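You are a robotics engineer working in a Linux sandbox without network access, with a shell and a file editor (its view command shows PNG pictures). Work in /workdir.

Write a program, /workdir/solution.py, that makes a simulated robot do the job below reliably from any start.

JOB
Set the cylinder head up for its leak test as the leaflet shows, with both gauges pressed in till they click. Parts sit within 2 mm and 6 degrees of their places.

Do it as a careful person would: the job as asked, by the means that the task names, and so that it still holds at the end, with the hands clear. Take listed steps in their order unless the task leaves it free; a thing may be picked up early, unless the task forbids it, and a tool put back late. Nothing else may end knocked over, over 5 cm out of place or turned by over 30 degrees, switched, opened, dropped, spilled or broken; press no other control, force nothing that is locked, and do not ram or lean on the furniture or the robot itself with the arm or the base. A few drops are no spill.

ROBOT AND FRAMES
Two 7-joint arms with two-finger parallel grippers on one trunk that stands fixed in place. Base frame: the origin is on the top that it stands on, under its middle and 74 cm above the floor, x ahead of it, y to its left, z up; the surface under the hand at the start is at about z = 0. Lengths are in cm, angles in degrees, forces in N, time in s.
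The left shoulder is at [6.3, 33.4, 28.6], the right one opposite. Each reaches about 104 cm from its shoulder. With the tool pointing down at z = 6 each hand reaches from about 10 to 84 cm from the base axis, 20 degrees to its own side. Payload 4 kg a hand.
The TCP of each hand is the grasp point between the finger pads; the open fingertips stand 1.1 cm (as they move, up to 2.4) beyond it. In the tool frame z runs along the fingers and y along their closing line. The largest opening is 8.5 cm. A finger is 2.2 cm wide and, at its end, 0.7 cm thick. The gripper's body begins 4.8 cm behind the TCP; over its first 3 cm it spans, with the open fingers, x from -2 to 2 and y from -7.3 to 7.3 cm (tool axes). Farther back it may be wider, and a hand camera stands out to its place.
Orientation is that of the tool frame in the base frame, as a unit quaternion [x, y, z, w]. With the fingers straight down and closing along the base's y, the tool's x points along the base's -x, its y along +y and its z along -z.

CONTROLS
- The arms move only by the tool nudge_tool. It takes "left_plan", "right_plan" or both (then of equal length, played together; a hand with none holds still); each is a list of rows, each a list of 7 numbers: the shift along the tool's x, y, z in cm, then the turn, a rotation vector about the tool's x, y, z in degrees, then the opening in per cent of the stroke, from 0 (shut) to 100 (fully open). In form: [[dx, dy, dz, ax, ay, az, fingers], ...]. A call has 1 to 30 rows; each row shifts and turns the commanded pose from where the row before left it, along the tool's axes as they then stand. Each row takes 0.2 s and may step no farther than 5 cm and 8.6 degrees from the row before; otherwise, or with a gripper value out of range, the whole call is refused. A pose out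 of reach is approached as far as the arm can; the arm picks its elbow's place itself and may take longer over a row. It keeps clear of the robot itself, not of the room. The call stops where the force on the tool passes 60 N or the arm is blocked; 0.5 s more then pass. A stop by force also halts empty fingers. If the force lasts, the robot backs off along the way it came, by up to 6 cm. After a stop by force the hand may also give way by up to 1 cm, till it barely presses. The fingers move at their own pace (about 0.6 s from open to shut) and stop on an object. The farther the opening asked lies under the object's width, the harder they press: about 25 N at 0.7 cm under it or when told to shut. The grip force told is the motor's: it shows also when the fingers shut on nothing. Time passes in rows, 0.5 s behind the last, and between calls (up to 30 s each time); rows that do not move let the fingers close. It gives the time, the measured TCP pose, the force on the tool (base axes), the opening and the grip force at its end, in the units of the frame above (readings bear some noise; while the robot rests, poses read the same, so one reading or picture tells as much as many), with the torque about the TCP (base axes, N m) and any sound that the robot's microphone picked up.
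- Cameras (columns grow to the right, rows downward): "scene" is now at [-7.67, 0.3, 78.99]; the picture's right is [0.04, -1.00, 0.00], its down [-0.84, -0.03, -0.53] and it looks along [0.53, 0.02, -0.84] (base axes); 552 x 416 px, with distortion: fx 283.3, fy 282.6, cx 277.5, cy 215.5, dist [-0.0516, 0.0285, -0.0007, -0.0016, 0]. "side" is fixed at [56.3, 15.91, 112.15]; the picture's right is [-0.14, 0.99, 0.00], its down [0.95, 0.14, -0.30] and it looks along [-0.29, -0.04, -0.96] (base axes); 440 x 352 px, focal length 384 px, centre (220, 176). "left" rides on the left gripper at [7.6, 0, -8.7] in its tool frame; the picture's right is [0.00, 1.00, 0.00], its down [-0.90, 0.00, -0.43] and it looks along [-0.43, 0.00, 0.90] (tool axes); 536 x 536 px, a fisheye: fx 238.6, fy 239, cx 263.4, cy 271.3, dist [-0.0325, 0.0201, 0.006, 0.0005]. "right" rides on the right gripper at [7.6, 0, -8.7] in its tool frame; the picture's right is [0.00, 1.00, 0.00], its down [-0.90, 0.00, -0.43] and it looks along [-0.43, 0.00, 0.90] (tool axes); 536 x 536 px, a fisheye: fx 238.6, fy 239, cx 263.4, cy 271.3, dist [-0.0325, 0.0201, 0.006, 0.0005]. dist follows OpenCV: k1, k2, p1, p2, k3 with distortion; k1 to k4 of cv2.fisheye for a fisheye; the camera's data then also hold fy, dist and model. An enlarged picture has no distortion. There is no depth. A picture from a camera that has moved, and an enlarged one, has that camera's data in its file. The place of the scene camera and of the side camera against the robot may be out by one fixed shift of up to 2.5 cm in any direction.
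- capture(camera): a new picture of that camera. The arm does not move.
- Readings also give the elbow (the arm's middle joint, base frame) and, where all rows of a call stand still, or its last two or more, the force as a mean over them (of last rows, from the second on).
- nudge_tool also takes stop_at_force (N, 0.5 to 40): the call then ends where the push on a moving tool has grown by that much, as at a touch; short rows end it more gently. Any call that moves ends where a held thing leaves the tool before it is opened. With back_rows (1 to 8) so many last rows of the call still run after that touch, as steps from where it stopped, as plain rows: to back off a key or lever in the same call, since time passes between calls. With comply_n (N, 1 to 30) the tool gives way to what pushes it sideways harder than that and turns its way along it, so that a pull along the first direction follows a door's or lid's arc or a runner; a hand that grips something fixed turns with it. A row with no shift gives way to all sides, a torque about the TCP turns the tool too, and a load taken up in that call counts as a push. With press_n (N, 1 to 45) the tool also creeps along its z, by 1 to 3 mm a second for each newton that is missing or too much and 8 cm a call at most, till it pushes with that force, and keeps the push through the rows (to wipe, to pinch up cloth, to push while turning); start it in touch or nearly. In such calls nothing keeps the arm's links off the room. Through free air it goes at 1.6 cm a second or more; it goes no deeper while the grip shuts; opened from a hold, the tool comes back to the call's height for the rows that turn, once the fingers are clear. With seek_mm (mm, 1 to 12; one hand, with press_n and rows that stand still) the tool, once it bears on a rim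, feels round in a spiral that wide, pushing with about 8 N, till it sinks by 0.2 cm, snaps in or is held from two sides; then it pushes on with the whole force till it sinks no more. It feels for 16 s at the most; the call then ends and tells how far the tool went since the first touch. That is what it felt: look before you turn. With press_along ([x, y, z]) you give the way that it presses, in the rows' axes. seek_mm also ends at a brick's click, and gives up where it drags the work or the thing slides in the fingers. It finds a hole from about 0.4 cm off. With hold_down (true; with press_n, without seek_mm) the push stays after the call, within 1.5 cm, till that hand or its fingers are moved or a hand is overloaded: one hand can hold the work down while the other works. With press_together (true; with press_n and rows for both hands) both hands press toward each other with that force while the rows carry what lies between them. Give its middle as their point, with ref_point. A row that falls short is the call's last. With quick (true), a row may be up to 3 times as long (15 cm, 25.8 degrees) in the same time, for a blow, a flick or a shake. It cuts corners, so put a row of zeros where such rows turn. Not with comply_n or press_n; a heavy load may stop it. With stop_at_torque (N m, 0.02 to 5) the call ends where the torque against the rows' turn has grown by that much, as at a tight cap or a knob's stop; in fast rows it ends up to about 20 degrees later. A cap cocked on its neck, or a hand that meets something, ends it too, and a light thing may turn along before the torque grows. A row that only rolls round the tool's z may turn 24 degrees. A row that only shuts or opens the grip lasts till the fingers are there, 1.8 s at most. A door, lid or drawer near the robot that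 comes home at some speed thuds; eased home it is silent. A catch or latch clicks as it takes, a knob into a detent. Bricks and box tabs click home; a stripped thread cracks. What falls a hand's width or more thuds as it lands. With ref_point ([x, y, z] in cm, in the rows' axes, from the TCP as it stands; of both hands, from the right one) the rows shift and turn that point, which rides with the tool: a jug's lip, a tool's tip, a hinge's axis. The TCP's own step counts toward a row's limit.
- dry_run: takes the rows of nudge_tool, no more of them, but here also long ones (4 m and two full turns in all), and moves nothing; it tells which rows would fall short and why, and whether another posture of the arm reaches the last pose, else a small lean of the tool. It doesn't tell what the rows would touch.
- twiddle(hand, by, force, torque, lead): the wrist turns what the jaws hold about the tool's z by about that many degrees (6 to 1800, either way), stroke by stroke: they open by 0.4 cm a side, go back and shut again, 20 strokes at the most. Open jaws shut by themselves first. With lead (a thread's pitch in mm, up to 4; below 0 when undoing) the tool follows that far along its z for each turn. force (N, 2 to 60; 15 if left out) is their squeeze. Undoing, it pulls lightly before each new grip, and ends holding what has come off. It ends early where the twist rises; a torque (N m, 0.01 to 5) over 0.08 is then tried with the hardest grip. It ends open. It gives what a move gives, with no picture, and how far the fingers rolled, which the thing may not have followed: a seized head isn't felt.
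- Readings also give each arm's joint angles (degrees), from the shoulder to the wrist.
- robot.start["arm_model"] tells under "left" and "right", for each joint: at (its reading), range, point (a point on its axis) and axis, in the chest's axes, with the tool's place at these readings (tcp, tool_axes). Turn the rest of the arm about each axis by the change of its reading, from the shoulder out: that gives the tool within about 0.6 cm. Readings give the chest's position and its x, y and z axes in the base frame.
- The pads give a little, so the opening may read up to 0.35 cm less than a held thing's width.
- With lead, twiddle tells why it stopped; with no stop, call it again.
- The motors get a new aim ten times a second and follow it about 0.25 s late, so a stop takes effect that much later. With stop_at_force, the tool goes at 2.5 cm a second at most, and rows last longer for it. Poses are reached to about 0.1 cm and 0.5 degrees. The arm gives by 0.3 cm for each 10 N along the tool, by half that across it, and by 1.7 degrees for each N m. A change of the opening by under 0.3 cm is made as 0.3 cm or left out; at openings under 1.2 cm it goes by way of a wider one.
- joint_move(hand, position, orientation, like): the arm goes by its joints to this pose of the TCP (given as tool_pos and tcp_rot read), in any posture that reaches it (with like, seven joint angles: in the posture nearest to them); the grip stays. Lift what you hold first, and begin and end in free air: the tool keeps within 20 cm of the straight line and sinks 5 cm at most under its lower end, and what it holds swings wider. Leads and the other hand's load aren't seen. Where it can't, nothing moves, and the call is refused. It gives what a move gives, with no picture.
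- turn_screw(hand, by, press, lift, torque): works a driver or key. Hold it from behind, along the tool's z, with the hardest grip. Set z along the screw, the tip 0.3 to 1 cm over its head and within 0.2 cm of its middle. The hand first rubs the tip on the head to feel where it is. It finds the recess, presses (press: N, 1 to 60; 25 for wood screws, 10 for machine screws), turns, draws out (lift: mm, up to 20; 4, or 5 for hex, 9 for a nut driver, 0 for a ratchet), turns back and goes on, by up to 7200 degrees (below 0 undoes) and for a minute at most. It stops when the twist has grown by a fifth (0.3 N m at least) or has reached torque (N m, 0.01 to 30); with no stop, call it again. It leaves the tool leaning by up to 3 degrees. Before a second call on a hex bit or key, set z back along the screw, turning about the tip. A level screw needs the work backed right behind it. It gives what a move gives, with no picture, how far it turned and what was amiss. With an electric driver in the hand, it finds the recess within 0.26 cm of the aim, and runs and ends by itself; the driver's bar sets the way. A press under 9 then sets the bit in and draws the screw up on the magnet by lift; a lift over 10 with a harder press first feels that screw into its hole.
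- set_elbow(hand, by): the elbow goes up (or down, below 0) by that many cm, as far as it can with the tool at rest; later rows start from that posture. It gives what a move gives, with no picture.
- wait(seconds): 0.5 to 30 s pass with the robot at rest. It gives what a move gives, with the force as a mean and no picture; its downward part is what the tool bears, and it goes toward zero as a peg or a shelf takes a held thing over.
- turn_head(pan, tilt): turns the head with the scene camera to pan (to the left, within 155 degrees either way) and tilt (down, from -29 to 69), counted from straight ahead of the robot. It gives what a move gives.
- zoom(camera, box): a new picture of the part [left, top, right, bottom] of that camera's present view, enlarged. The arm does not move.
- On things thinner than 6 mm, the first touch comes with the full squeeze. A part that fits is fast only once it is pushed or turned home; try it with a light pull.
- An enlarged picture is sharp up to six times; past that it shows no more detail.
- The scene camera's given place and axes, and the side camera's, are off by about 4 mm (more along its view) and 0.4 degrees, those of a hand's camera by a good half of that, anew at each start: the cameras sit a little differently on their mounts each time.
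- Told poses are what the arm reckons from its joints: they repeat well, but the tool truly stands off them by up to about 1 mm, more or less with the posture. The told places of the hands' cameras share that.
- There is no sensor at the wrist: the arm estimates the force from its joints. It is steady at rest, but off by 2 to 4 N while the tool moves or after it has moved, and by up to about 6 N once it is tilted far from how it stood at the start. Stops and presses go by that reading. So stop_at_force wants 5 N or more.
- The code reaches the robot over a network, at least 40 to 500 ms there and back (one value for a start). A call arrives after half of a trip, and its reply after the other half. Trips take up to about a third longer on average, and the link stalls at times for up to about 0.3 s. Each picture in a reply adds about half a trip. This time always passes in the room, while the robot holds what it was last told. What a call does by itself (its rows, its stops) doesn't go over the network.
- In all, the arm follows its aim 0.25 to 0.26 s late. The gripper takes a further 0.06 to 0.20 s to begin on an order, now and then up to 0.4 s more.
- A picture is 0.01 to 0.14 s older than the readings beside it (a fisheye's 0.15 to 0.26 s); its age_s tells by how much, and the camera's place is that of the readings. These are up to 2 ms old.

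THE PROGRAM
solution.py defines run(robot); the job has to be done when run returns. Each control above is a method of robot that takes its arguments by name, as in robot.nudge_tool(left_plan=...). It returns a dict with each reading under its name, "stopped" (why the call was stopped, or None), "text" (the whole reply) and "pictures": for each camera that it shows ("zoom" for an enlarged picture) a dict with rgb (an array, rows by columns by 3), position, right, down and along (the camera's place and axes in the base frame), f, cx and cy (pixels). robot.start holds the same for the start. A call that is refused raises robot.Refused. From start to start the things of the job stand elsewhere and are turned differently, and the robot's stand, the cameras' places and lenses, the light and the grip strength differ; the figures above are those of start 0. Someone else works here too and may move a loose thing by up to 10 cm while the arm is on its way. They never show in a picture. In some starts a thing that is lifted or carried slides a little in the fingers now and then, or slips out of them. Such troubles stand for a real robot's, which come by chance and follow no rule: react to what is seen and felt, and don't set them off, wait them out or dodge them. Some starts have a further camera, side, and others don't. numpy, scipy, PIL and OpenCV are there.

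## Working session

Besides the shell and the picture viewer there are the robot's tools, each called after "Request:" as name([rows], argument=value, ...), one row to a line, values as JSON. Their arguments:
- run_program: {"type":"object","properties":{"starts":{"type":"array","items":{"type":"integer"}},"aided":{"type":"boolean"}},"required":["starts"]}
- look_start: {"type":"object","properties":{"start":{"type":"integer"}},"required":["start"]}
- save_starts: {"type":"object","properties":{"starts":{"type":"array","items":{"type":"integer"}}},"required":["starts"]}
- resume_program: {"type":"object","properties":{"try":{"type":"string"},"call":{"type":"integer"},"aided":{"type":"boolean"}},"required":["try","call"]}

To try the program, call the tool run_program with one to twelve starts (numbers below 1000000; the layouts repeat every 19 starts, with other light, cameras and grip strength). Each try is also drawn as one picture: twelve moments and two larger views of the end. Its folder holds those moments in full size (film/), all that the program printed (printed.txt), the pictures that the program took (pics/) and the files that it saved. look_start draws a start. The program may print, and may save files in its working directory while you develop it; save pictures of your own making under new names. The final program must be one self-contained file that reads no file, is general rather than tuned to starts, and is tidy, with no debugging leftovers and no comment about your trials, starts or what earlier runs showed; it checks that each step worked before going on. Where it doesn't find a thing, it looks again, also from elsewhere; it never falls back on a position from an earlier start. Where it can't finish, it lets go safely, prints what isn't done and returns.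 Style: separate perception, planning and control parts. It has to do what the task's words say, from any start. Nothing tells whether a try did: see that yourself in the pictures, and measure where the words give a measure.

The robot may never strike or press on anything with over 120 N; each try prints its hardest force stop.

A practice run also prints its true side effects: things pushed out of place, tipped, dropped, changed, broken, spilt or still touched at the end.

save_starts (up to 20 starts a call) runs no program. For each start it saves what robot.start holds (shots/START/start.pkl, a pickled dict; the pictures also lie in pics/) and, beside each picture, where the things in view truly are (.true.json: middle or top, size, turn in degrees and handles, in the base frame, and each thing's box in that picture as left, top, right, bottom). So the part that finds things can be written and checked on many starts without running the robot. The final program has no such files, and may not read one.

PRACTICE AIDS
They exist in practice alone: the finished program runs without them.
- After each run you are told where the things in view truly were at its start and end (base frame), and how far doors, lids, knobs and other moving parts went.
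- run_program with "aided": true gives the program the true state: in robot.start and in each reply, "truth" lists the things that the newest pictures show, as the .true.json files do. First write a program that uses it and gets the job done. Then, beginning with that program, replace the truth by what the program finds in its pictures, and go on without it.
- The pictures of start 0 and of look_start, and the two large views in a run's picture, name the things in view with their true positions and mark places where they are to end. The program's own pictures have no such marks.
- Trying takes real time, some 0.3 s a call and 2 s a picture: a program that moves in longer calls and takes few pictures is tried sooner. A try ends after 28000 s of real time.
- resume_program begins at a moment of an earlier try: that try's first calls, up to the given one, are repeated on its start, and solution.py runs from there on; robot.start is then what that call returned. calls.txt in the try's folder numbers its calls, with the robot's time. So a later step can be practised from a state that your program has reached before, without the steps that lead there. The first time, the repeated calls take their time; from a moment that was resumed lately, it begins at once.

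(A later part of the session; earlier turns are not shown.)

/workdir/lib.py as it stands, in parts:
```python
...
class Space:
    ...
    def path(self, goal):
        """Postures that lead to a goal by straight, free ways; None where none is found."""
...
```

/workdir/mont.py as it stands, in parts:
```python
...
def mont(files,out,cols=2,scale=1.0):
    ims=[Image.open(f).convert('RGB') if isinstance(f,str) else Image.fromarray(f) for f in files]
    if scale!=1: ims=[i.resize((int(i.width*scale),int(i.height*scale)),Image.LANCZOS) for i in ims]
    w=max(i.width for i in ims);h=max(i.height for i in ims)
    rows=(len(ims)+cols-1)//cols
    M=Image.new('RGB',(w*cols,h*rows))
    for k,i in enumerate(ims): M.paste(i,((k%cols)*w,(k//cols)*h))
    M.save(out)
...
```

```bash
cd /workdir && cat src/30_vision.py src/70_robot.py solution.py
```

```text
# =============================================================================
# Perception: pictures, and fitting outlines to them
# =============================================================================

def camera_pose(picture):
    u, _, v = np.linalg.svd(np.stack([picture["right"], picture["down"], picture["along"]], 1))
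    return pose(picture["position"], u @ v)


def zoom_box(lens, camera, points):
    """The box in a fisheye picture whose enlargement just shows these points."""
    local = carry(inverse(camera), points)
    flat = np.clip(local[:, :2] / np.maximum(local[:, 2:], 0.5), -1.1, 1.1)
    middle, half = (flat.min(0) + flat.max(0)) / 2, max(np.ptp(flat, axis=0).max() / 2, 0.19)
    window = middle + half * grid([-1, 0, 1], [-1, 0, 1]).reshape(3, 3, 2)
    radius = norm(window)[..., None] + 1e-9
    pixels = window / radius * np.arctan(radius) * lens["f"] + (lens["cx"], lens["cy"])
    box = [pixels[0, :, 0].max(), pixels[:, 0, 1].max(), pixels[2, :, 0].min(), pixels[:, 2, 1].min()]
    return [int(value) for value in np.clip(np.round(box), 0, lens["rgb"].shape[0])]


def sample(image, pixels):
    """The image's values at pixels (N x M x 2), zero outside it."""
    pixels = np.clip(pixels, -9, 9999).astype(np.float32)
    return np.concatenate([cv2.remap(image, pixels[i:i + 30000], None, cv2.INTER_LINEAR)
                           for i in range(0, len(pixels), 30000)])


class View:
    """An enlarged picture, with the pose of its camera and the fingers that stand in it."""

    def __init__(self, picture, camera, fingers=()):
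        self.picture, self.camera, self.fingers = picture, camera, list(fingers)
        self.eye, self.f = camera[:3, 3], picture["f"]
        self.centre = np.array([picture["cx"], picture["cy"]]) - 0.5
        self.rgb = cv2.GaussianBlur(picture["rgb"].astype(np.float32), (0, 0), 0.7)
        self._tensor, self._grain = None, {}

    def pixels(self, local):
        """Where points given in the camera's frame are in the picture."""
        return local[..., :2] / np.maximum(local[..., 2:], 0.1) * self.f + self.centre

    def project(self, points):
        return self.pixels(carry(inverse(self.camera), points))

    def inside(self, pixels, border=3):
        return ((pixels > border) & (pixels < np.array(self.rgb.shape[1::-1]) - border)).all(-1)

    def scale(self, point):
        """Pixels to the cm at a point."""
        return self.f / max(carry(inverse(self.camera), point)[2], 1.0)

    def colour(self, points):
        return sample(self.rgb, self.project(points).reshape(1, -1, 2))[0]

    def grain(self, blur):
        """A map of how clearly the edges within `blur` pixels run one way, as a vector at twice their angle."""
        level = int(np.clip(np.round(2 * np.log2(blur)), 0, 9))
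        if self._tensor is None:
            image = np.log(self.rgb + 25)
            gx, gy = (cv2.Sobel(image, cv2.CV_32F, i, 1 - i, scale=1 / 8) for i in (1, 0))
            xx, yy, xy = ((a * b).mean(-1) for a, b in ((gx, gx), (gy, gy), (gx, gy)))
            floor = max(6 * np.median(xx + yy), 0.012 ** 2)
            self._tensor = np.dstack([xx - yy, 2 * xy, xx + yy]) / (xx + yy + 8 * floor)[..., None]
        if level not in self._grain:
            sigma = 2 ** (level / 2)
            smooth = cv2.GaussianBlur(self._tensor, (0, 0), sigma)
            self._grain[level] = smooth[..., :2] / (smooth[..., 2:] + 0.03 + 0.15 / sigma)
        return self._grain[level]

    def edges(self, pixels, normals, polarity, reach):
        """The offset along each normal to the likeliest edge within reach, and that edge's weight."""
        offsets = np.arange(-np.ceil(reach) - 2, np.ceil(reach) + 2.5)
        line_ = pixels[:, None] + offsets[:, None] * normals[:, None]
        along = normals[:, None, ::-1] * (1, -1)
        profile = sum(sample(self.rgb, line_ + k * along) for k in (-2, 0, 2)) / 3
        step = profile[:, 2:] - profile[:, :-2]
        strength = norm(step) / (profile[:, 1:-1].sum(-1) + 75) * 3 ** 0.5
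        strength = np.where(step.sum(-1) * polarity[:, None] < 0, 0, strength)
        before, here, after = strength[:, :-2], strength[:, 1:-1], strength[:, 2:]
        offsets = offsets[2:-2] + 0.5 * (before - after) / np.minimum(before - 2 * here + after, -1e-6)
        weight = np.where((here >= before) & (here > after) & (here > 0.025), here / (here + 0.05), 0)
        best = np.argmax(weight * np.exp(-1.5 * (offsets / reach) ** 2), 1)[:, None]
        return np.take_along_axis(offsets, best, 1)[:, 0], np.take_along_axis(weight, best, 1)[:, 0]


def trace(view, shape, poses, screens=(), every=1, camera=None):
    """A shape's outline in a view for each of a stack of poses."""
    camera = view.camera if camera is None else camera
    points, tangents, polarity, group, visible = shape.outline(carry(inverse(poses), camera[None, :3, 3]), every)
    to_camera = inverse(camera) @ poses
    pixels = view.pixels(carry(to_camera, points))
    along = view.pixels(carry(to_camera, points + 0.01 * tangents)) - pixels
    visible = visible & view.inside(pixels)
    if len(screens):
        visible &= ~hidden(carry(poses, points), camera[:3, 3], screens)
    return points, pixels, unit(along[..., ::-1] * (1, -1)), polarity, group, visible


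def rough_scores(views, shape, poses, blur, screens=(), every=3):
    """How well the outline at each pose runs along the pictures' edges, to within `blur` cm."""
    scores, middle = [], carry(poses, shape.middle[None]).mean((0, 1))
    for chunk in np.array_split(poses, 1 + len(poses) // 4000):
        total = seen = 0
        for view in views:
            _, pixels, normals, _, group, visible = trace(view, shape, chunk, screens, every)
            grain, (nx, ny) = sample(view.grain(blur * view.scale(middle)), pixels), np.moveaxis(normals, -1, 0)
            members = (group[:, None] == np.unique(group)).astype(float)
            total = total + (visible * (grain[..., 0] * (nx * nx - ny * ny) + grain[..., 1] * 2 * nx * ny)) @ members
            seen = seen + visible @ members
        means = total / (seen + 0.15 * len(views) * members.sum(0))
        scores.append((means.mean(1) + means.min(1)) / 2)
    return np.concatenate(scores)


def distinct(shape, poses, scores, apart, count):
    """The best poses, none of which lies within `apart` cm of a better one."""
    order = np.argsort(-scores)[:60 * count]
    marks = carry(poses[order], np.array([shape.middle, 0 * Z] if isinstance(shape, Turned) else 5 * np.eye(3)))
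    free, chosen = np.ones(len(order), bool), []
    while free.any() and len(chosen) < count:
        best = np.argmax(free)
        chosen.append(order[best])
        free &= norm(marks - marks[best]).max(1) > apart
    return poses[chosen], scores[chosen]


def about_middle(shape, six):
    """A small move of a shape, in its own axes and about its middle."""
    return pose(shape.middle) @ small_pose(six) @ pose(-shape.middle)


def climb(views, shape, seeds, blur, freedom, screens=(), keep=60):
    """The best poses near the best seeds, found by trying ever smaller random moves."""
    random = np.random.default_rng(0)
    poses, _ = distinct(shape, seeds, rough_scores(views, shape, seeds, blur, screens[:2], 5), 2 * blur, keep)
    for share in (1.0, 0.7, 0.45, 0.3):
        moves = random.normal(size=(40 * len(poses), 6)) * freedom * share
        moves[::40] = 0
        tried = np.repeat(poses, 40, 0) @ about_middle(shape, moves)
        scores = rough_scores(views, shape, tried, blur * share, screens[:2]).reshape(-1, 40)
        poses = tried.reshape(-1, 40, 4, 4)[np.arange(len(scores)), scores.argmax(1)]
        poses, scores = distinct(shape, poses, scores.max(1), 2 * blur, max(3, int(keep * share)))
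    return poses


def match(view, shape, where, screens, reach, camera=None):
    """The visible outline points that have an edge within `reach` cm, with where it is."""
    points, pixels, normals, polarity, group, visible = trace(
        view, shape, where[None], view.fingers + list(screens), camera=camera)
    visible, scale = visible[0], view.scale(carry(where, shape.middle))
    points, pixels, normals, group = points[0, visible], pixels[0, visible], normals[0, visible], group[visible]
    offsets = weights = np.zeros(0)
    if visible.any():
        offsets, weights = view.edges(pixels, normals, polarity[visible], max(2.0, reach * scale))
    return points, pixels + offsets[:, None] * normals, normals, weights, offsets / scale, group, scale


def align(arrange, sightings, doubt, reaches):
    """Finds the small corrections that lay outlines on the pictures' edges.

    sightings: (view, shape, screens); arrange(x): (camera pose, shape pose) for each of them;
    doubt: how far each correction may be expected to go.
    """
    x = np.zeros(len(doubt))
    for reach in reaches:
        matches = [match(view, shape, where, screens, reach, camera)
                   for (view, shape, screens), (camera, where) in zip(sightings, arrange(x))]
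        weights = np.concatenate([m[3] for m in matches])

        def misfit(x):
            return np.concatenate([
                np.sum((view.pixels(carry(inverse(camera) @ where, m[0])) - m[1]) * m[2], -1) / m[6]
                for (view, _, _), (camera, where), m in zip(sightings, arrange(x), matches)])

        error, start = misfit(x), x.copy()
        slope = np.stack([(misfit(x + 1e-3 * step) - error) * 1e3 for step in np.eye(len(x))], 1)
        for width in (1.0, 0.6, 0.4, 0.3, 0.3):
            now = error + slope @ (x - start)
            trust = weights / (1 + (now / (width * reach)) ** 2) / (2 * max(reach, 0.1)) ** 2
            x = x - np.linalg.solve(slope.T * trust @ slope + np.diag(1 / doubt ** 2),
                                    slope.T @ (trust * now) + x / doubt ** 2)
    return x


def support(views, shape, where, screens=(), within=0.1):
    """The share of the visible outline that lies on edges, judged mostly by its worst group."""
    found = [match(view, shape, where, screens, within) for view in views]
    hits = np.concatenate([(m[3] > 0) & (np.abs(m[4]) < max(within, 1 / m[6])) for m in found])
    group = np.concatenate([m[5] for m in found])
    shares = [hits[group == g].mean() for g in np.unique(group) if np.sum(group == g) >= 8]
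    return (np.mean(shares) + 2 * np.min(shares)) / 3 * len(hits) / (len(hits) + 6) if shares else 0.0


def fit(views, shape, guess, doubt, screens=(), reaches=(0.4, 0.25, 0.15, 0.1)):
    """The thing of that shape that fits the pictures best near a guessed pose."""
    def arrange(x):
        where = guess @ about_middle(shape, x)
        return [(view.camera, where) for view in views]

    x = align(arrange, [(view, shape, screens) for view in views], np.asarray(doubt, float), reaches)
    where = guess @ about_middle(shape, x)
    return Thing(shape, where, support(views, shape, where, screens, max(reaches[-1], 0.06)))


# =============================================================================
# Control: the robot's hands and cameras
# =============================================================================

class Trouble(Exception):
    """A step did not work; the job looks again and goes on from what it finds."""


class Body:
    """The robot's controls in terms of poses, with its newest readings."""

    def __init__(self, robot):
        self.robot, self.readings = robot, dict(robot.start)
        self.arms = {hand: Arm(robot.start, hand) for hand in HANDS}
        pictures = robot.start["pictures"]
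        self.lenses = {hand: pictures.get(hand) or robot.capture(camera=hand)["pictures"][hand] for hand in HANDS}
        self.told_mount = {hand: inverse(self.tool(hand)) @ camera_pose(self.lenses[hand]) for hand in HANDS}
        self.mount = dict(self.told_mount)
        self.asked = {hand: min(self.opening(hand), STROKE) for hand in HANDS}

    def call(self, control, **arguments):
        reply = getattr(self.robot, control)(**arguments)
        self.readings.update(reply)
        return reply

    def tool(self, hand):
        return pose(self.readings[hand + "_tool_pos"], Rotation.from_quat(self.readings[hand + "_tcp_rot"]).as_matrix())

    def posture(self, hand):
        return np.array(self.readings[hand + "_joint angles"])

    def opening(self, hand):
        return self.readings[hand + "_opening"]

    def force(self, hand):
        return np.array(self.readings[hand + "_ft_force"])

    def rows(self, hand, tools, step):
        """The rows that take the tool in straight lines through these poses."""
        rows, last = [], self.tool(hand)
        for start, end in zip([last] + tools, tools):
            length, turned = gap(start, end)
            count = int(max(length / step, turned / min(8.0, 4 * step))) + 1
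            for i in range(count):
                now = between(start, end, (i + 1) / count)
                move, last = inverse(last) @ now, now
                rows.append([*move[:3, 3].tolist(), *rotvec(move[:3, :3]).tolist(), 100 * self.asked[hand] / STROKE])
        return rows

    def nudge(self, hand, rows, **options):
        try:
            return self.call("nudge_tool", **{hand + "_plan": rows}, **options)
        except self.robot.Refused as refusal:
            raise Trouble(f"a move was refused: {refusal}") from refusal

    def slide(self, hand, *tools, step=1.5, **options):
        """Moves in straight lines; tells why it was stopped, if it was."""
        rows = self.rows(hand, list(tools), step)
        for first in range(0, len(rows), 30):
            stopped = self.nudge(hand, rows[first:first + 30], **options)["stopped"]
            if stopped:
                return stopped
        return None

    def set_opening(self, hand, width):
        self.asked[hand] = float(np.clip(width, 0, STROKE))
        self.nudge(hand, [[0, 0, 0, 0, 0, 0, 100 * self.asked[hand] / STROKE]])

    def swing(self, hand, space, tool, posture):
        """Goes to a pose by the joints along a free path; tells whether it got there."""
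        arm = self.arms[hand]
        way = space.path(arm.exact(posture, tool))
        for posture in way or ():
            goal = tool if posture is way[-1] else arm.chain(posture)[1][0]
            try:
                reply = self.call("joint_move", hand=hand, position=goal[:3, 3].tolist(), like=posture.tolist(),
                                  orientation=Rotation.from_matrix(goal[:3, :3]).as_quat().tolist())
            except self.robot.Refused:
                return False
            if reply["stopped"]:
                raise Trouble(f"the {hand} arm was stopped: {reply['stopped']}")
        return way is not None

    def view(self, hand, points):
        """An enlarged picture of some points from that hand's camera."""
        box = zoom_box(self.lenses[hand], self.tool(hand) @ self.mount[hand], np.asarray(points))
        picture = self.robot.zoom(camera=hand, box=box)["pictures"]["zoom"]
        tool = camera_pose(picture) @ inverse(self.told_mount[hand])
        view = View(picture, tool @ self.mount[hand],
                    [solid.grown(0.06).at(tool) for solid in finger_solids(self.opening(hand)) + HAND_BODY[:1]])
        view.tool = tool
        return view

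import sys,os,time,pickle
sys.path.insert(0,'/workdir')
from lib import *
def run(robot):
    t0=time.time(); b=Body(robot); log=dict(start={k:v for k,v in robot.start.items() if k!='pictures'},views=[],mount=b.told_mount); T=[]
    def note(tr):
        for t in tr or ():
            t={k:t[k] for k in('name','centre','yaw','tilt')}
            if t not in T: T.append(t)
    note(robot.start['truth'])
    keep=[Box((12,-60,0),(75,70,12)),Box((40,-30,0),(75,50,28))]
    def space(h): return Space(b.arms[h],b.posture(h),keep+[TABLE,WALL,MAST]+b.arms[other(h)].solids(b.posture(other(h)),8.5),hand_points(8.5,1.0))
    def look(h,target,way,dist,half,tag,roll=None):
        target=np.array(target,float); t=time.time()
        for tool,q in look_poses(space(h),b.mount[h],target,unit(way),dist,roll)[:4]:
            t1=time.time()
            if b.swing(h,space(h),tool,q): break
            print('swing failed')
        else: print('no look',tag); return
        v=b.view(h,target+grid([-half,half],[-half,half],[0])@b.tool(h)[:3,:3].T)
        note(robot.capture(camera=h)['truth'] if tag.startswith('over') else None)
        log['views'].append(dict(tag=tag,hand=h,pic=v.picture,tool=v.tool,opening=b.opening(h)))
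        print(tag,h,b.posture(h),b.readings['time'],round(t1-t,2),round(time.time()-t1,1),v.f)
    def park(h):
        s=1 if h=='left' else -1; sp=space(h)
        for tool,q in look_poses(sp,b.mount[h],np.array([30.,s*45,0]),-Z,46,0):
            if b.swing(h,space(h),tool,q): return
    def get(n): return np.array([t for t in T if t['name']==n][0]['centre'])
    for h in HANDS[::-1]: look(h,[33,30 if h=='left' else -28,0],-Z,48,33,'over',0)
    park('right')
    look('left',[35,5,0],-Z,48,33,'overmid',0)
    H=get('test head')+[0,0,5.3]
    keep[:]=[Box((12,-60,0),(75,70,10.6)),Box((H[0]+16,H[1]-24,0),(75,H[1]+35,10)),Box((H[0]+20,H[1]-24,0),(75,H[1]+35,20)),Box((H[0]+24,H[1]-24,0),(75,H[1]+35,27))]
    for h,name in(('left','valve board'),('right','gauge board')):
        for way,roll in(((0,0,-1),-60),((0.35,0,-1),0),((0,0,-1),60),((-.2,0,-1),0)):
            look(h,H,way,23,14,'head',roll)
        try: C=get(name)*[1,1,0]
        except IndexError: C=H*[1,1,0]+([1.5,29,0] if h=='left' else [4,-31,0])
        for way in((0,0,-1),(.4,.1,-1),(0,.45,-1),(-.4,0,-1),(0,-.45,-1)):
            look(h,C,way,34,21 if h=='left' else 24,name)
        park(h)
    log['truth']=T
    pickle.dump(log,open('log.pkl','wb')); print('total',time.time()-t0)
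```

```bash
cd /workdir && cat src/50_arms.py dev.py mont.py summ.py
```

```text
# =============================================================================
# Planning: arm postures and free paths
# =============================================================================

HANDS = ("left", "right")
FREE_AIR = 1.8                      # the least gap that a move by the joints keeps
MAST = cylinder(4.5, 0, 85, pose((0, 0, 0), turn(Y, -4)))
WALL = Box((78, -200, -50), (120, 200, 200))
TABLE = Box((-200, -200, -50), (200, 200, 0))


def other(hand):
    return HANDS[hand == "left"]


def hand_points(opening, step):
    """Points on the hand's surface, closer together on the fingers than on the body."""
    fingers = [solid.skin(step * (1 if i % 4 < 2 else 2)) for i, solid in enumerate(finger_solids(opening))]
    return np.vstack(fingers + [solid.skin(max(3 * step, 2.0)) for solid in HAND_BODY])


def skin_of(shape, step):
    return np.vstack([solid.skin(step) for solid in shape.solids])


def euler_zyz(rotation):
    """Both sets of z-y-z angles of a stack of rotations."""
    first = np.stack([np.arctan2(rotation[..., 1, 2], rotation[..., 0, 2]),
                      np.arccos(np.clip(rotation[..., 2, 2], -1, 1)),
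                      np.arctan2(rotation[..., 2, 1], -rotation[..., 2, 0])], -1)
    return first, first * (1, -1, 1) + (np.pi, 0, np.pi)


class Arm:
    """One arm's kinematics, and its links as balls along the lines between its joints."""

    SWIVELS = np.radians(np.arange(-105, 106, 15))
    LINKS = ((1, 3, 5.8), (3, 5, 5.2), (5, 6, 4.6))     # from joint, to joint, radius

    def __init__(self, start, hand):
        model, chest = start["arm_model"][hand], pose(start["chest position"], np.transpose(start["chest axes"]))
        points = carry(chest, np.vstack([model["point"], model["tcp"]]))
        axes = unit(np.vstack([model["axis"], model["tool_axes"]])) @ chest[:3, :3].T
        for i, reading in enumerate(model["at"]):
            back = turn(axes[i], -reading)
            points[i + 1:] = (points[i + 1:] - points[i]) @ back.T + points[i]
            axes[i + 1:] = axes[i + 1:] @ back.T
        self.points, self.axes, self.tool_axes = points, axes[:7], axes[7:].T
        self.low, self.high = np.transpose(model["range"])
        self.shoulder = np.array([*points[0, :2], points[1, 2]])
        self.lengths = np.diff(points[[1, 3, 5, 7], 2])
        self.column = cylinder(4.9, 0, self.shoulder[2] + 4, pose(self.shoulder * (1, 1, 0)))

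    def chain(self, postures):
        """The joints' places and the tool's pose for each of a stack of postures."""
        postures = np.atleast_2d(postures)
        rotation, places = np.eye(3), [np.tile(self.points[0], (len(postures), 1))]
        for i in range(7):
            rotation = rotation @ turn(self.axes[i], postures[:, i])
            places.append(places[-1] + rotation @ (self.points[i + 1] - self.points[i]))
        return np.stack(places, 1), pose(places[-1], rotation @ self.tool_axes)

    def reaches(self, tools):
        span = norm(tools[..., :3, 3] - self.lengths[2] * tools[..., :3, 2] - self.shoulder)
        return (span > 26.0) & (span < 71.5)

    def postures(self, tools):
        """The postures (K x N x 7) that pass through N nearby tool poses inside the joints' ranges."""
        if not self.reaches(tools).all():
            return np.zeros((0, len(tools), 7))
        upper, fore, last = self.lengths
        to_wrist = tools[:, :3, 3] - last * tools[:, :3, 2] - self.shoulder
        span, way = norm(to_wrist)[:, None], unit(to_wrist)
        bend = np.arccos((span ** 2 - upper ** 2 - fore ** 2) / (2 * upper * fore))
        along = (upper ** 2 - fore ** 2 + span ** 2) / (2 * span)
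        up, swivel = unit(Z - way[:, 2:] * way), self.SWIVELS[:, None, None]
        out = np.cos(swivel) * up + np.sin(swivel) * np.cross(way, up)
        elbow = along * way + np.sqrt(upper ** 2 - along ** 2) * out
        upper_axes = frame(elbow, to_wrist - elbow)
        wrist = np.swapaxes(upper_axes @ turn(Y, np.degrees(bend[:, 0])), -1, -2) @ tools[:, :3, :3] @ self.tool_axes.T
        bend = np.broadcast_to(bend, elbow.shape[:2] + (1,))
        angles = np.vstack([np.concatenate([a, bend, b], -1) for a in euler_zyz(upper_axes) for b in euler_zyz(wrist)])
        angles = (np.degrees(angles) * np.sign(self.axes.sum(1)) + 180) % 360 - 180
        inside = (self.room(angles) > (9, 6, 9, 1, 9, 5, 9)).all((1, 2))
        return angles[inside & (np.abs(np.diff(angles, axis=1)) < 50).all((1, 2))]

    def room(self, postures):
        return np.minimum(postures - self.low, self.high - postures)

    def exact(self, posture, tool):
        """The posture near a rough one that puts the tool just at a pose."""
        for _ in range(6):
            tools = self.chain(np.vstack([posture, posture + 0.01 * np.eye(7)]))[1]
            error = np.hstack([tools[:, :3, 3] - tool[:3, 3], 0.3 * rotvec(tools[:, :3, :3] @ tool[:3, :3].T)])
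            slope = (error[1:] - error[0]).T / 0.01
            posture = posture - slope.T @ np.linalg.solve(slope @ slope.T + 1e-4 * np.eye(6), error[0])
        return posture

    def link_gaps(self, postures, solids):
        """The gap between the links and the nearest solid in each posture."""
        joints, share = self.chain(postures)[0], np.linspace(0, 1, 9)[:, None, None]
        gaps = [clearance(joints[:, a] + share * (joints[:, b] - joints[:, a]), solids, 14).min(0) - radius
                for a, b, radius in self.LINKS]
        own = clearance(joints[:, 5:7], [self.column], 14).min(1) - 5.2
        return np.min(gaps + [own, clearance(joints[:, [3, 5]], solids, 14).min(1) - 7], 0)

    def solids(self, posture, opening):
        joints, tools = self.chain(posture)
        links = [cylinder(radius + 1.5, -5, norm(joints[0, b] - joints[0, a]) + 5,
                          pose(joints[0, a], frame(joints[0, b] - joints[0, a]))) for a, b, radius in self.LINKS]
        return links + [self.column] + [solid.grown(1.5).at(tools[0]) for solid in HAND_BODY + finger_solids(opening)]


class Space:
    """Where one arm may go, with the points of its hand and of what that holds."""

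    def __init__(self, arm, posture, solids, points):
        self.arm, self.posture, self.solids, self.points = arm, np.array(posture), solids, points

    def gaps(self, tools, points=None, enough=4.0):
        points = self.points if points is None else points
        return clearance(carry(tools, points), self.solids + [self.arm.column], enough).min(-1)

    def best_postures(self, tools, since=None):
        """The clear postures through these tool poses, the handiest first, with their costs."""
        postures = self.arm.postures(np.array(tools))
        if not len(postures):
            return postures, np.zeros(0)
        flat = postures.reshape(-1, 7)
        gaps = self.arm.link_gaps(flat, self.solids).reshape(len(postures), -1).min(1)
        elbows = self.arm.chain(postures[:, 0])[0][:, 3, 2]
        travel = np.abs(postures[:, 0] - (self.posture if since is None else since))
        cramp = np.maximum(np.array([30, 20, 30, 8, 30, 20, 30]) - self.arm.room(postures).min(1), 0).sum(1)
        costs = (0.004 * travel.max(1) + 0.001 * travel.sum(1) + 0.03 * cramp + 0.2 * np.maximum(5 - gaps, 0)
                 + 0.03 * np.maximum(62 - elbows, 0) + 0.003 * np.abs(np.diff(postures, axis=1)).sum((1, 2)))
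        order = [i for i in np.argsort(costs) if gaps[i] > 1.0]
        return postures[order], costs[order]

    def margins(self, postures):
        tools = self.arm.chain(postures)[1]
        return np.minimum(self.gaps(tools), self.arm.link_gaps(postures, self.solids) + 1.0)

    def is_free(self, start, end, least):
        """Whether the straight way by the joints keeps clear, the more so the farther from its ends."""
        share = spread(0, 1, 2.5 / max(np.abs(end - start).max(), 2.5))[:, None]
        postures = start + share * (end - start)
        wanted = np.minimum(least + 0.03 * np.abs(end - start).max() * np.minimum(share, 1 - share)[:, 0], 3.0)
        return all((self.margins(postures[i::4]) > wanted[i::4]).all() for i in (2, 0, 1, 3) if len(postures) > i)

    def path(self, goal):
        """Postures that lead to a goal by straight, free ways; None where none is found."""
        least = min(FREE_AIR, 0.8 * self.margins(np.array([self.posture, goal])).min())
        if least < 0.2:
            return None
        if self.is_free(self.posture, goal, least):
            return self.straightened([self.posture, goal])
        random, trees = np.random.default_rng(0), [[[self.posture]], [[goal]]]
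        for attempt in range(300):
            via = self.posture + random.uniform(-0.1, 1.1) * (goal - self.posture)
            via = np.clip(via + random.normal(size=7) * (12 + attempt / 5), self.arm.low + 10, self.arm.high - 10)
            if self.margins(via[None])[0] < 3:
                continue
            ways = []
            for tree in trees:
                nearest = sorted(tree, key=lambda way: len(way) * 30 + np.abs(way[-1] - via).max())[:3]
                way = next((way + [via] for way in nearest if self.is_free(way[-1], via, least)), None)
                if way:
                    tree.append(way)
                    ways.append(way)
            if len(ways) == 2:
                return self.straightened(ways[0] + ways[1][-2::-1])
        return None

    def straightened(self, way):
        """The way's later postures, with more between where the tool would swing wide or dip."""
        result = []
        for start, end in zip(way, way[1:]):
            share = np.linspace(0, 1, 13)[:, None]
            places = self.arm.chain(start + share * (end - start))[1][:, :3, 3]
            wide = norm(places - places[0] - share * (places[-1] - places[0])).max() > 15
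            if wide or places[:, 2].min() < places[[0, -1], 2].min() - 3.5:
                result += self.straightened([start, (start + end) / 2, end])
            else:
                result.append(end)
        return result


def look_poses(space, mount, target, way, distance, roll=None):
    """Tool poses and postures from which the camera sees a target along about that way, the best first."""
    found = []
    for lean, further in ((0, 0), (10, 0), (0, 6), (20, 3), (30, 8)):
        for about in np.arange(0, 360, 60 if lean else 360):
            along = frame(way) @ turn(Z, about) @ turn(X, lean) @ Z
            rolls = np.arange(0, 360, 30.0)
            rotations = frame(along, -X) @ turn(Z, rolls)
            tools = pose(target - (distance + further) * along - rotations @ mount[:3, 3], rotations)
            for tool, turned, free in zip(tools, rolls, space.gaps(tools) > 3):
                off = 0 if roll is None else abs((turned - roll + 180) % 360 - 180)
                postures, costs = space.best_postures([tool]) if free and off < 50 else ([], [])
                if len(costs):
                    found.append((costs[0] + 0.02 * off, tool, postures[0, 0]))
        if len(found) > 1:
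            break
    return [entry[1:] for entry in sorted(found, key=lambda entry: entry[0])]

import numpy as np, time, pickle, os
from scipy.spatial.transform import Rotation as Rot
DOWN=np.array([[-1.,0,0],[0,1,0],[0,0,-1]])
def Rz(a): return Rot.from_euler('z',a,degrees=True).as_matrix()
def Ry(a): return Rot.from_euler('y',a,degrees=True).as_matrix()
def Rx(a): return Rot.from_euler('x',a,degrees=True).as_matrix()
class Dev:
    def __init__(s,robot):
        s.r=robot; s.last=dict(robot.start); s.op={h:robot.start[h+'_opening']/8.5*100 for h in('left','right')}; s.log=[]
        s.op={h:min(100,v) for h,v in s.op.items()}
    def upd(s,r):
        s.last.update({k:v for k,v in r.items() if k!='pictures'}); return r
    def pose(s,h): return np.array(s.last[h+'_tool_pos']),Rot.from_quat(s.last[h+'_tcp_rot']).as_matrix()
    def move(s,h,p,R=None,op=None,step=4.,**kw):
        p0,R0=s.pose(h)
        if R is None:R=R0
        if op is not None: s.op[h]=op
        p=np.array(p,float); rv=Rot.from_matrix(R0.T@R).as_rotvec(degrees=True)
        n=max(1,int(np.ceil(max(np.linalg.norm(p-p0)/step,np.linalg.norm(rv)/8))))
        rows=[]
        for i in range(n):
            Ri=R0@Rot.from_rotvec(rv*i/n,degrees=True).as_matrix()
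            rows.append([*map(float,Ri.T@(p-p0)/n),*map(float,rv/n),float(s.op[h])])
        for i in range(0,n,30):
            r=s.upd(s.r.nudge_tool(**{h+'_plan':rows[i:i+30]},**kw))
        p1,R1=s.pose(h)
        print('move',h,p.round(2),'err',(p1-p).round(2),Rot.from_matrix(R1@R.T).as_rotvec(degrees=True).round(2),'F',r[h+'_ft_force'],'op',r[h+'_opening'],r['stopped'],r[h+'_joint angles'])
        return r
    def grip(s,h,op):
        s.op[h]=op
        r=s.upd(s.r.nudge_tool(**{h+'_plan':[[0,0,0,0,0,0,op]]})); print('grip',r[h+'_opening'],r[h+'_finger_force']); return r
    def keep(s,tag,pic):
        s.log.append(dict(tag=tag,pic=pic,state={k:v for k,v in s.last.items() if k!='arm_model'})); return pic
    def cap(s,c,tag=''):
        r=s.upd(s.r.capture(camera=c)); return s.keep(tag or c,r['pictures'][c])
    def zoom(s,c,box,tag=''):
        r=s.upd(s.r.zoom(camera=c,box=[int(round(b)) for b in box])); return s.keep(tag or 'z'+c,r['pictures']['zoom'])
    def save(s,name='log.pkl'): pickle.dump(s.log,open(name,'wb'))
def project(pic,P):
    P=np.asarray(P,float)-pic['position']
    x,y,z=P@pic['right'],P@pic['down'],P@pic['along']
    if pic.get('model')=='fisheye':
        r=np.hypot(x,y)+1e-12; t=np.arctan2(r,z); k=pic['dist']
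        td=t*(1+k[0]*t**2+k[1]*t**4+k[2]*t**6+k[3]*t**8); u,v=x/r*td,y/r*td
    else:
        u,v=x/z,y/z
        if pic.get('model')=='radial':
            k1,k2,p1,p2,k3=pic['dist']; r2=u*u+v*v; g=1+k1*r2+k2*r2**2+k3*r2**3
            u,v=u*g+2*p1*u*v+p2*(r2+2*u*u),v*g+p1*(r2+2*v*v)+2*p2*u*v
    return np.stack([pic['f']*u+pic['cx'],pic.get('fy',pic['f'])*v+pic['cy']],-1)
from kin0 import *
def jm(d,h,pos,R,w=1.0):
    arm=Arm(d.r.start,h); pos=np.array(pos,float); Q=arm.ik(pos,R); q0=np.array(d.last[h+'_joint angles'])
    if not len(Q): print('no ik',h,pos); return None
    el=arm.fk(Q)[0][:,3,2]
    margin=np.minimum(Q-arm.lo,arm.hi-Q)
    cost=w*np.abs(Q-q0).sum(1)-4*el+3*np.clip(25-margin,0,99).sum(1)
    for k in np.argsort(cost)[:30:3]:
        q=arm.polish(Q[k],pos,R); t=time.time(); t0=d.last['time']
        try: r=d.upd(d.r.joint_move(hand=h,position=pos.tolist(),orientation=Rot.from_matrix(R).as_quat().tolist(),like=q.tolist()))
        except d.r.Refused as e: print('refused',e,q0,q.round()); continue
        p1,R1=d.pose(h)
        print('jm',h,pos.round(1),'err',(p1-pos).round(2),Rot.from_matrix(R1@R.T).as_rotvec(degrees=True).round(2),'dq',(np.array(r[h+'_joint angles'])-q).round(1),'q',q.round(),'t',round(r['time']-t0,1),round(time.time()-t,1),r['stopped'])
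        return r
CAMP=np.array([7.6,0,-8.7]); CAMR=np.array([[0,1,0],[-.9023,0,-.431],[-.431,0,.9023]]).T
def lookpose(eye,target,downhint):
    a=unit(np.array(target,float)-eye); dn=unit(np.array(downhint,float)-a*np.dot(a,downhint)); Rc=np.stack([np.cross(dn,a),dn,a],1)
    R=Rc@CAMR.T; U,_,V=np.linalg.svd(R); R=U@V
    return np.array(eye)-R@CAMP,R
def zs(d,h,P,half,pic,tag=''):
    c=project(pic,P); return d.zoom(h,[c[0]-half,c[1]-half,c[0]+half,c[1]+half],tag)
def ortho(pic,o,ex,ey,xr,yr,s=30,grid=1,lab=2,gain=1):
    import cv2
    xs=np.arange(xr[0],xr[1],1/s); ys=np.arange(yr[0],yr[1],1/s); X,Y=np.meshgrid(xs,ys)
    uv=project(pic,np.array(o)+X[...,None]*np.array(ex)+Y[...,None]*np.array(ey)).astype(np.float32)
    im=cv2.remap(pic['rgb'],uv[...,0],uv[...,1],cv2.INTER_CUBIC)
    if gain!=1: im=(255*(im/255.)**(1/gain)).astype(np.uint8)
    if grid:
        ov=im.copy()
        for x in np.arange(np.ceil(xr[0]/grid)*grid,xr[1],grid):
            u=int(round((x-xr[0])*s)); cv2.line(ov,(u,0),(u,9999),(255,255,0),1)
            if abs(x/lab-round(x/lab))<1e-6: cv2.putText(im,'%g'%x,(u+1,10),0,.35,(255,0,0)); cv2.putText(ov,'%g'%x,(u+1,10),0,.35,(255,0,0))
        for y in np.arange(np.ceil(yr[0]/grid)*grid,yr[1],grid):
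            v=int(round((y-yr[0])*s)); cv2.line(ov,(0,v),(9999,v),(255,255,0),1)
            if abs(y/lab-round(y/lab))<1e-6: cv2.putText(im,'%g'%y,(0,v-1),0,.35,(255,0,0)); cv2.putText(ov,'%g'%y,(0,v-1),0,.35,(255,0,0))
        im=cv2.addWeighted(im,.7,ov,.3,0)
    return im
def overlay(view,things,screens=(),cols=None):
    import cv2,lib
    im=view.picture['rgb'].copy()
    for k,t in enumerate(things):
        _,px,_,_,_,vis=lib.trace(view,t.shape,t.pose[None],list(view.fingers)+list(screens))
        c={'intake valve':(0,255,255),'exhaust valve':(255,255,0)}.get(t.shape.name,(0,255,0))
        for u in px[vis]: cv2.circle(im,tuple(np.round(u*16).astype(int)),14,c,-1,cv2.LINE_AA,4)
    return im
import sys
from PIL import Image
def mont(files,out,cols=2,scale=1.0):
    ims=[Image.open(f).convert('RGB') if isinstance(f,str) else Image.fromarray(f) for f in files]
    if scale!=1: ims=[i.resize((int(i.width*scale),int(i.height*scale)),Image.LANCZOS) for i in ims]
    w=max(i.width for i in ims);h=max(i.height for i in ims)
    rows=(len(ims)+cols-1)//cols
    M=Image.new('RGB',(w*cols,h*rows))
    for k,i in enumerate(ims): M.paste(i,((k%cols)*w,(k//cols)*h))
    M.save(out)
if __name__=='__main__':
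    mont(sys.argv[4:],sys.argv[1],int(sys.argv[2]),float(sys.argv[3]))
import json,glob,pickle,sys
for s in map(int,sys.argv[1:]):
    th={}
    for f in glob.glob(f'shots/{s}/pics/*.true.json'):
        for t in json.load(open(f))['things']:
            th[(t['name'],tuple(t['centre']))]=t
    d=pickle.load(open(f'shots/{s}/start.pkl','rb'))
    print('== start',s,list(d['pictures']),d['left_tool_pos'],d['right_tool_pos'],d['head pan, tilt'],d['pictures']['scene']['position'],d['chest position'])
    for k in sorted(th):
        t=th[k]; print('   ',t['name'][:7],t['centre'],t['yaw'],t['tilt'],end=';')
    print()
```

```bash
cd /workdir && cat > tmp/sv.py <<'E'
import sys,pickle
sys.path.insert(0,'/workdir')
from mont import mont
L=pickle.load(open(sys.argv[1],'rb'))
vs=[v for v in L['views'] if v['tag'].startswith(sys.argv[2])]
print([(v['tag'],v['hand'],v['pic']['rgb'].shape,round(v['pic']['f'])) for v in vs])
mont([v['pic']['rgb'] for v in vs],'tmp/a.png',3,float(sys.argv[3]) if len(sys.argv)>3 else 1)
E
python3 tmp/sv.py runs/007_start12/log.pkl valve; cp tmp/a.png tmp/b.png; python3 tmp/sv.py runs/007_start12/log.pkl over; cat runs/007_start12/printed.txt; cat runs/007_start12/calls.txt | tail -20
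```

```text
[('valve board', 'left', (536, 536, 3), 275), ('valve board', 'left', (536, 536, 3), 276), ('valve board', 'left', (536, 536, 3), 276), ('valve board', 'left', (536, 536, 3), 276), ('valve board', 'left', (536, 536, 3), 276)]
[('over', 'right', (536, 536, 3), 243), ('over', 'left', (536, 536, 3), 243), ('overmid', 'left', (536, 536, 3), 243)]
over right [123.1 -29.   78.6  87.3  28.9  98.  138.2] 1.6 0.02 1.6 243.4
over left [-118.4  -35.   -72.2   84.7  -34.3  104.7 -140.1] 5.5 0.03 2.0 243.4
overmid left [  7.8  28.4 -54.6  64.4  22.9  97.6 124. ] 22.1 0.04 4.2 243.4
head left [ 43.3   2.5  -3.5 115.5   0.3  62.1  72.9] 25.9 0.03 1.4 281.7
head left [ 69.4   2.1  -3.2 116.1  22.   57.6  96.2] 28.1 0.04 1.1 280.3
head left [ 11.5  37.7 -79.1  97.5  37.9  77.5 142.5] 32.5 0.04 1.5 280.4
head left [  3.4  32.2 -57.3  94.8  17.7  73.6 116.3] 34.9 0.03 1.1 281.5
valve board left [-2.420e+01 -1.220e+01  7.000e-01  1.276e+02  1.000e-01  6.440e+01
  1.148e+02] 38.7 0.09 1.3 274.8
valve board left [-1.940e+01 -2.740e+01 -1.000e-01  1.357e+02 -4.000e-01  5.930e+01
  1.400e+02] 41.0 0.1 1.0 276.2
valve board left [ 12.9  20.6 -43.2 112.1  27.6  76.5 141. ] 44.2 0.07 1.1 276.2
valve board left [-13.5  17.7  -1.8 103.8   5.   80.   99.7] 47.4 0.08 1.3 276.2
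valve board left [-67.    7.7   0.5 123.1  -9.5  72.  102.4] 51.0 0.11 1.5 276.2
head right [ 31.   42.6 -66.4  80.3  38.9  81.8 143. ] 64.8 0.03 2.5 280.3
head right [ 44.3  19.9 -43.5  99.5  35.5  68.6  80.2] 69.0 0.04 1.4 279.0
head right [ 22.3  17.9 -45.  102.2  13.9  65.7  48.2] 71.7 0.03 1.1 279.0
head right [ 22.1  38.4 -48.5  80.3  18.   78.  110.5] 75.8 0.02 1.2 280.3
gauge board right [ -9.4  -4.   -2.7 120.9  -0.5  62.9 127. ] 79.1 0.07 1.2 244.5
gauge board right [  1.4 -26.9 -10.2 135.8   3.3  54.  138.1] 81.3 0.2 0.9 244.5
gauge board right [-53.2  10.2   2.6 122.6 -14.8  68.4 123.9] 84.8 0.06 1.2 244.5
gauge board right [-22.3  29.  -28.9  93.   11.7  83.5 110.4] 87.3 0.05 0.9 244.5
gauge board right [  5.9  18.6 -44.3 107.5  28.5  80.5  88.9] 89.6 0.06 1.0 244.5
total 34.475789308547974
30 60.7 s joint_move
31 64.8 s joint_move
32 64.9 s zoom
33 69.0 s joint_move
34 69.1 s zoom
35 71.7 s joint_move
36 71.8 s zoom
37 75.8 s joint_move
38 76.0 s zoom
39 79.1 s joint_move
40 79.2 s zoom
41 81.3 s joint_move
42 81.4 s zoom
43 84.8 s joint_move
44 85.0 s zoom
45 87.3 s joint_move
46 87.4 s zoom
47 89.6 s joint_move
48 89.8 s zoom
49 94.4 s joint_move
```

View /workdir/tmp/a.png

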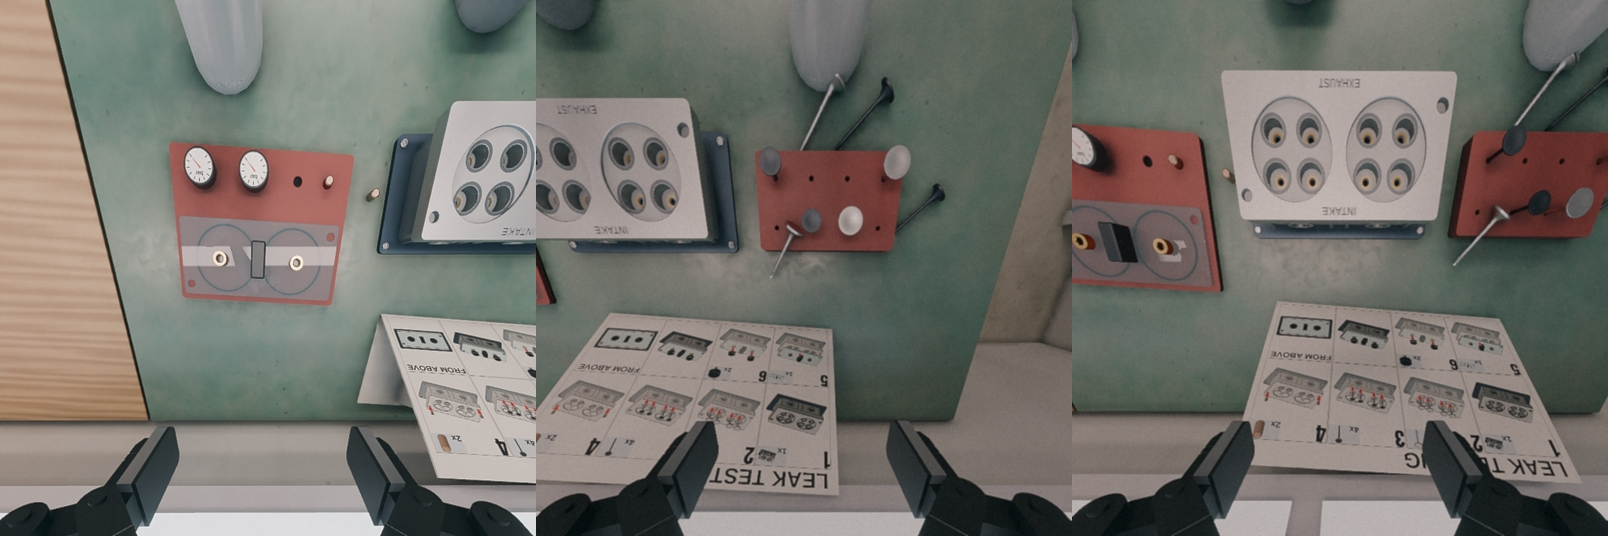

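View /workdir/tmp/b.png

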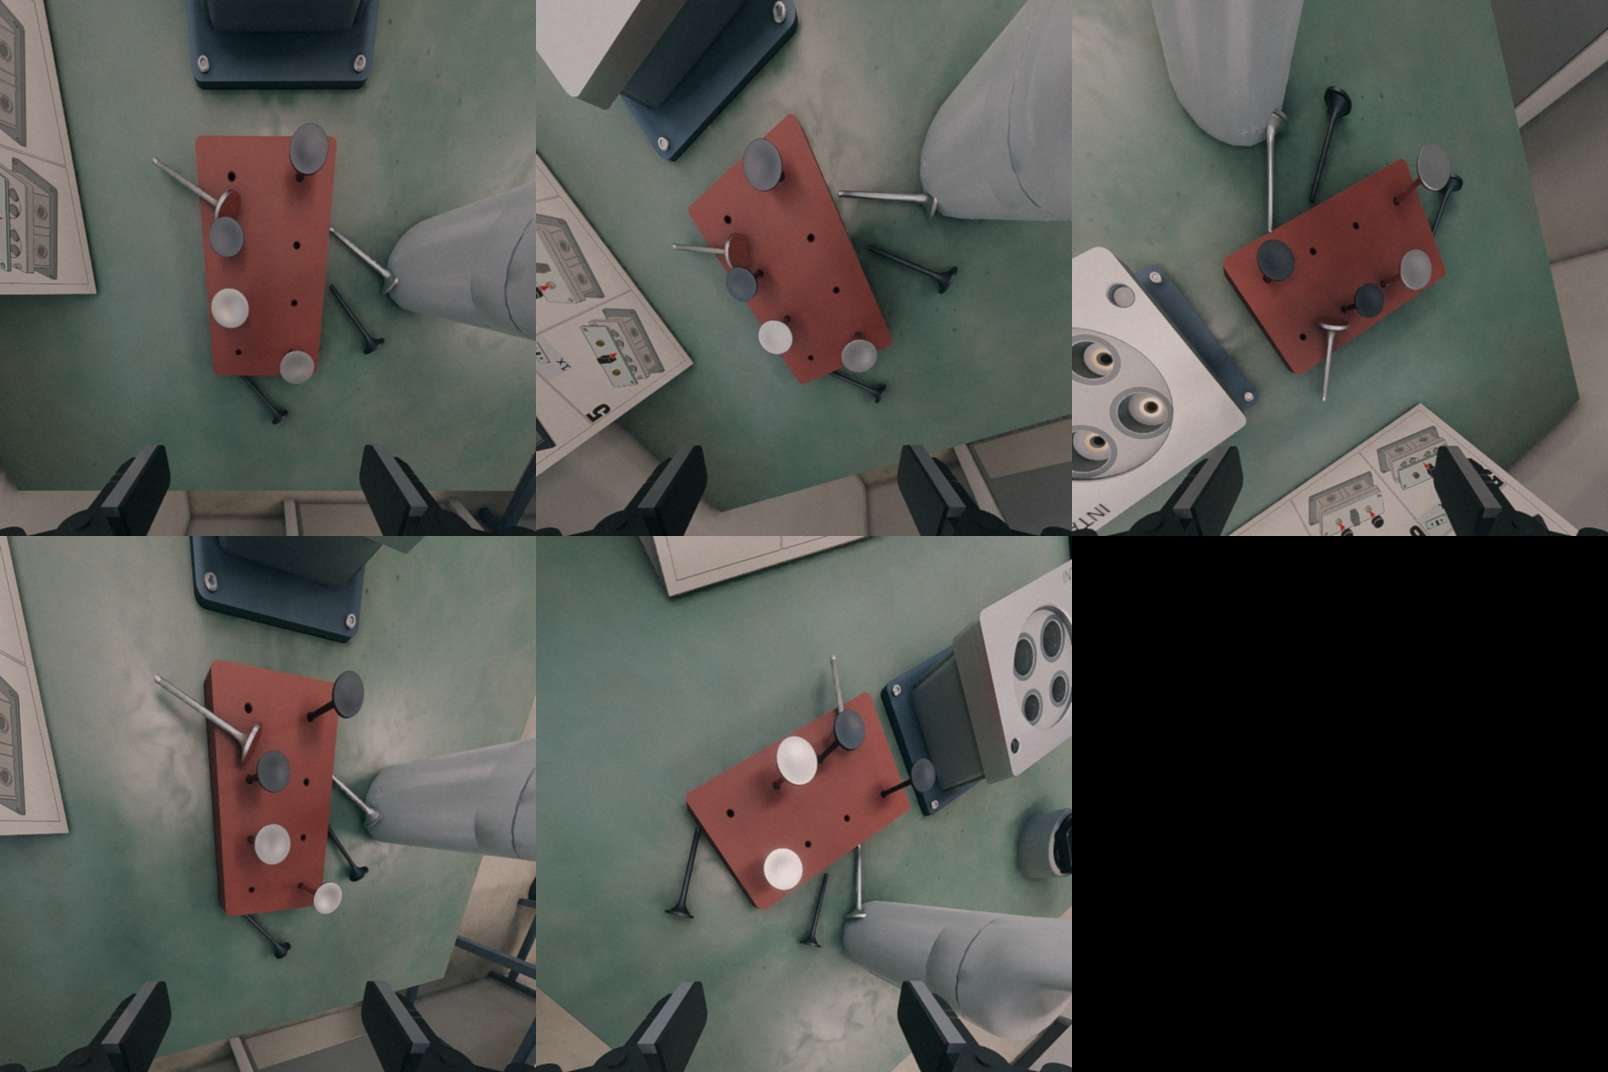

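```bash
cd /workdir && cat > tmp/sc.py <<'E'
import json,glob,numpy as np
V=[];G=[]
for s in range(19):
    th={}
    for f in glob.glob(f'shots/{s}/pics/*.true.json'):
        for t in json.load(open(f))['things']: th[(t['name'],tuple(t['centre']))]=t
    T=list(th.values())
    if s==1: print([t for t in T if 'valve' in t['name']][1])
    g=lambda n:[np.array(t['centre']) for t in T if t['name']==n]
    vb=g('valve board'); gb=g('gauge board'); H=g('test head')[0]
    vb=vb[0] if vb else H+[1.5,29,0]; gb=gb[0] if gb else H+[4,-31,0]
    out=[]
    for t in T:
        c=np.array(t['centre'])
        if t['name'] in('intake valve','exhaust valve'): V.append(c-vb*[1,1,0])
        elif t['name'] not in('valve board','gauge board','test head','leaflet'): G.append(c-gb*[1,1,0]); out.append((t['name'][:5],(c-gb*[1,1,0]).round().tolist(),t['tilt']))
    print(s,H[:2],(vb-H)[:2].round(1),(gb-H)[:2].round(1),len([t for t in T if 'take' in t['name'] or 'exha' in t['name']]),[o for o in out if abs(o[1][0])>9 or abs(o[1][1])>12 or o[2]>3])
V=np.array(V);G=np.array(G);print(V.min(0),V.max(0),G.min(0),G.max(0))
E
python3 tmp/sc.py
```

```text
0 [32.5  5. ] [ 1.5 29. ] [  4. -31.] 8 [('deck ', [-1.0, 14.0, 1.0], 0), ('test ', [10.0, 3.0, 4.0], 6), ('vacuu', [-11.0, -15.0, 2.0], 0), ('leak ', [24.0, 36.0, 13.0], 0)]
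{'name': 'intake valve', 'centre': [29.2, 47.5, 4.8], 'size': [3.2, 3.2, 8.8], 'yaw': -87.0, 'tilt': 0, 'foot_top_z': [0.4, 9.2], 'box': [267, 147, 289, 167]}
1 [27.5 15. ] [ 1.5 29. ] [  8.3 -34.8] 8 [('deck ', [-11.0, 18.0, 1.0], 0), ('leak ', [20.0, 41.0, 13.0], 0)]
2 [27.5 10. ] [ 1.5 29. ] [  3.6 -29.7] 8 [('deck ', [-12.0, -17.0, 1.0], 0), ('deck ', [12.0, 2.0, 1.0], 0), ('leak ', [25.0, 40.0, 13.0], 0)]
3 [22.5  5. ] [ 1.5 29. ] [  4. -31.] 8 [('leak ', [24.0, 36.0, 13.0], 0)]
4 [27.5  0. ] [-0.1 29. ] [  4. -31.] 8 [('deck ', [-10.0, 7.0, 2.0], 0), ('test ', [10.0, -4.0, 4.0], 9), ('leak ', [24.0, 38.0, 13.0], 0)]
5 [32.5  5. ] [ 1.5 29. ] [  4. -31.] 8 [('deck ', [-6.0, 14.0, 1.0], 0), ('test ', [12.0, -2.0, 4.0], 6), ('vacuu', [-12.0, -14.0, 2.0], 0), ('leak ', [25.0, 40.0, 13.0], 0)]
6 [27.5 10. ] [ 1.1 30.9] [  4. -31.] 8 [('deck ', [1.0, -15.0, 1.0], 0), ('deck ', [3.0, 14.0, 1.0], 0), ('vacuu', [-12.0, -12.0, 2.0], 0), ('leak ', [24.0, 42.0, 13.0], 0)]
7 [27.5  0. ] [ 3.8 26.9] [  4. -31.] 8 [('test ', [11.0, -2.0, 3.0], 10), ('vacuu', [-8.0, -14.0, 2.0], 0), ('leak ', [24.0, 36.0, 13.0], 0)]
8 [27.5  0. ] [ 2.3 29.9] [  4. -31.] 8 [('vacuu', [-11.0, -15.0, 2.0], 0), ('leak ', [25.0, 35.0, 13.0], 0)]
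9 [27.5  0. ] [ 0.4 30.9] [  4. -31.] 8 [('vacuu', [-10.0, -11.0, 3.0], 0), ('leak ', [24.0, 35.0, 13.0], 0)]
10 [27.5  0. ] [ 1.5 29. ] [  4. -31.] 8 [('deck ', [-6.0, -15.0, 1.0], 0), ('deck ', [-8.0, 14.0, 1.0], 0), ('leak ', [24.0, 37.0, 13.0], 0)]
11 [22.5  5. ] [ 1.5 29. ] [  2.5 -32.6] 8 [('deck ', [1.0, 16.0, 1.0], 0), ('vacuu', [-9.0, -14.0, 2.0], 0), ('leak ', [26.0, 44.0, 13.0], 0)]Traceback (most recent call last):
  File "/workdir/tmp/sc.py", line 10, in <module>
    vb=g('valve board'); gb=g('gauge board'); H=g('test head')[0]
                                                ~~~~~~~~~~~~~~^^^
IndexError: list index out of range
```

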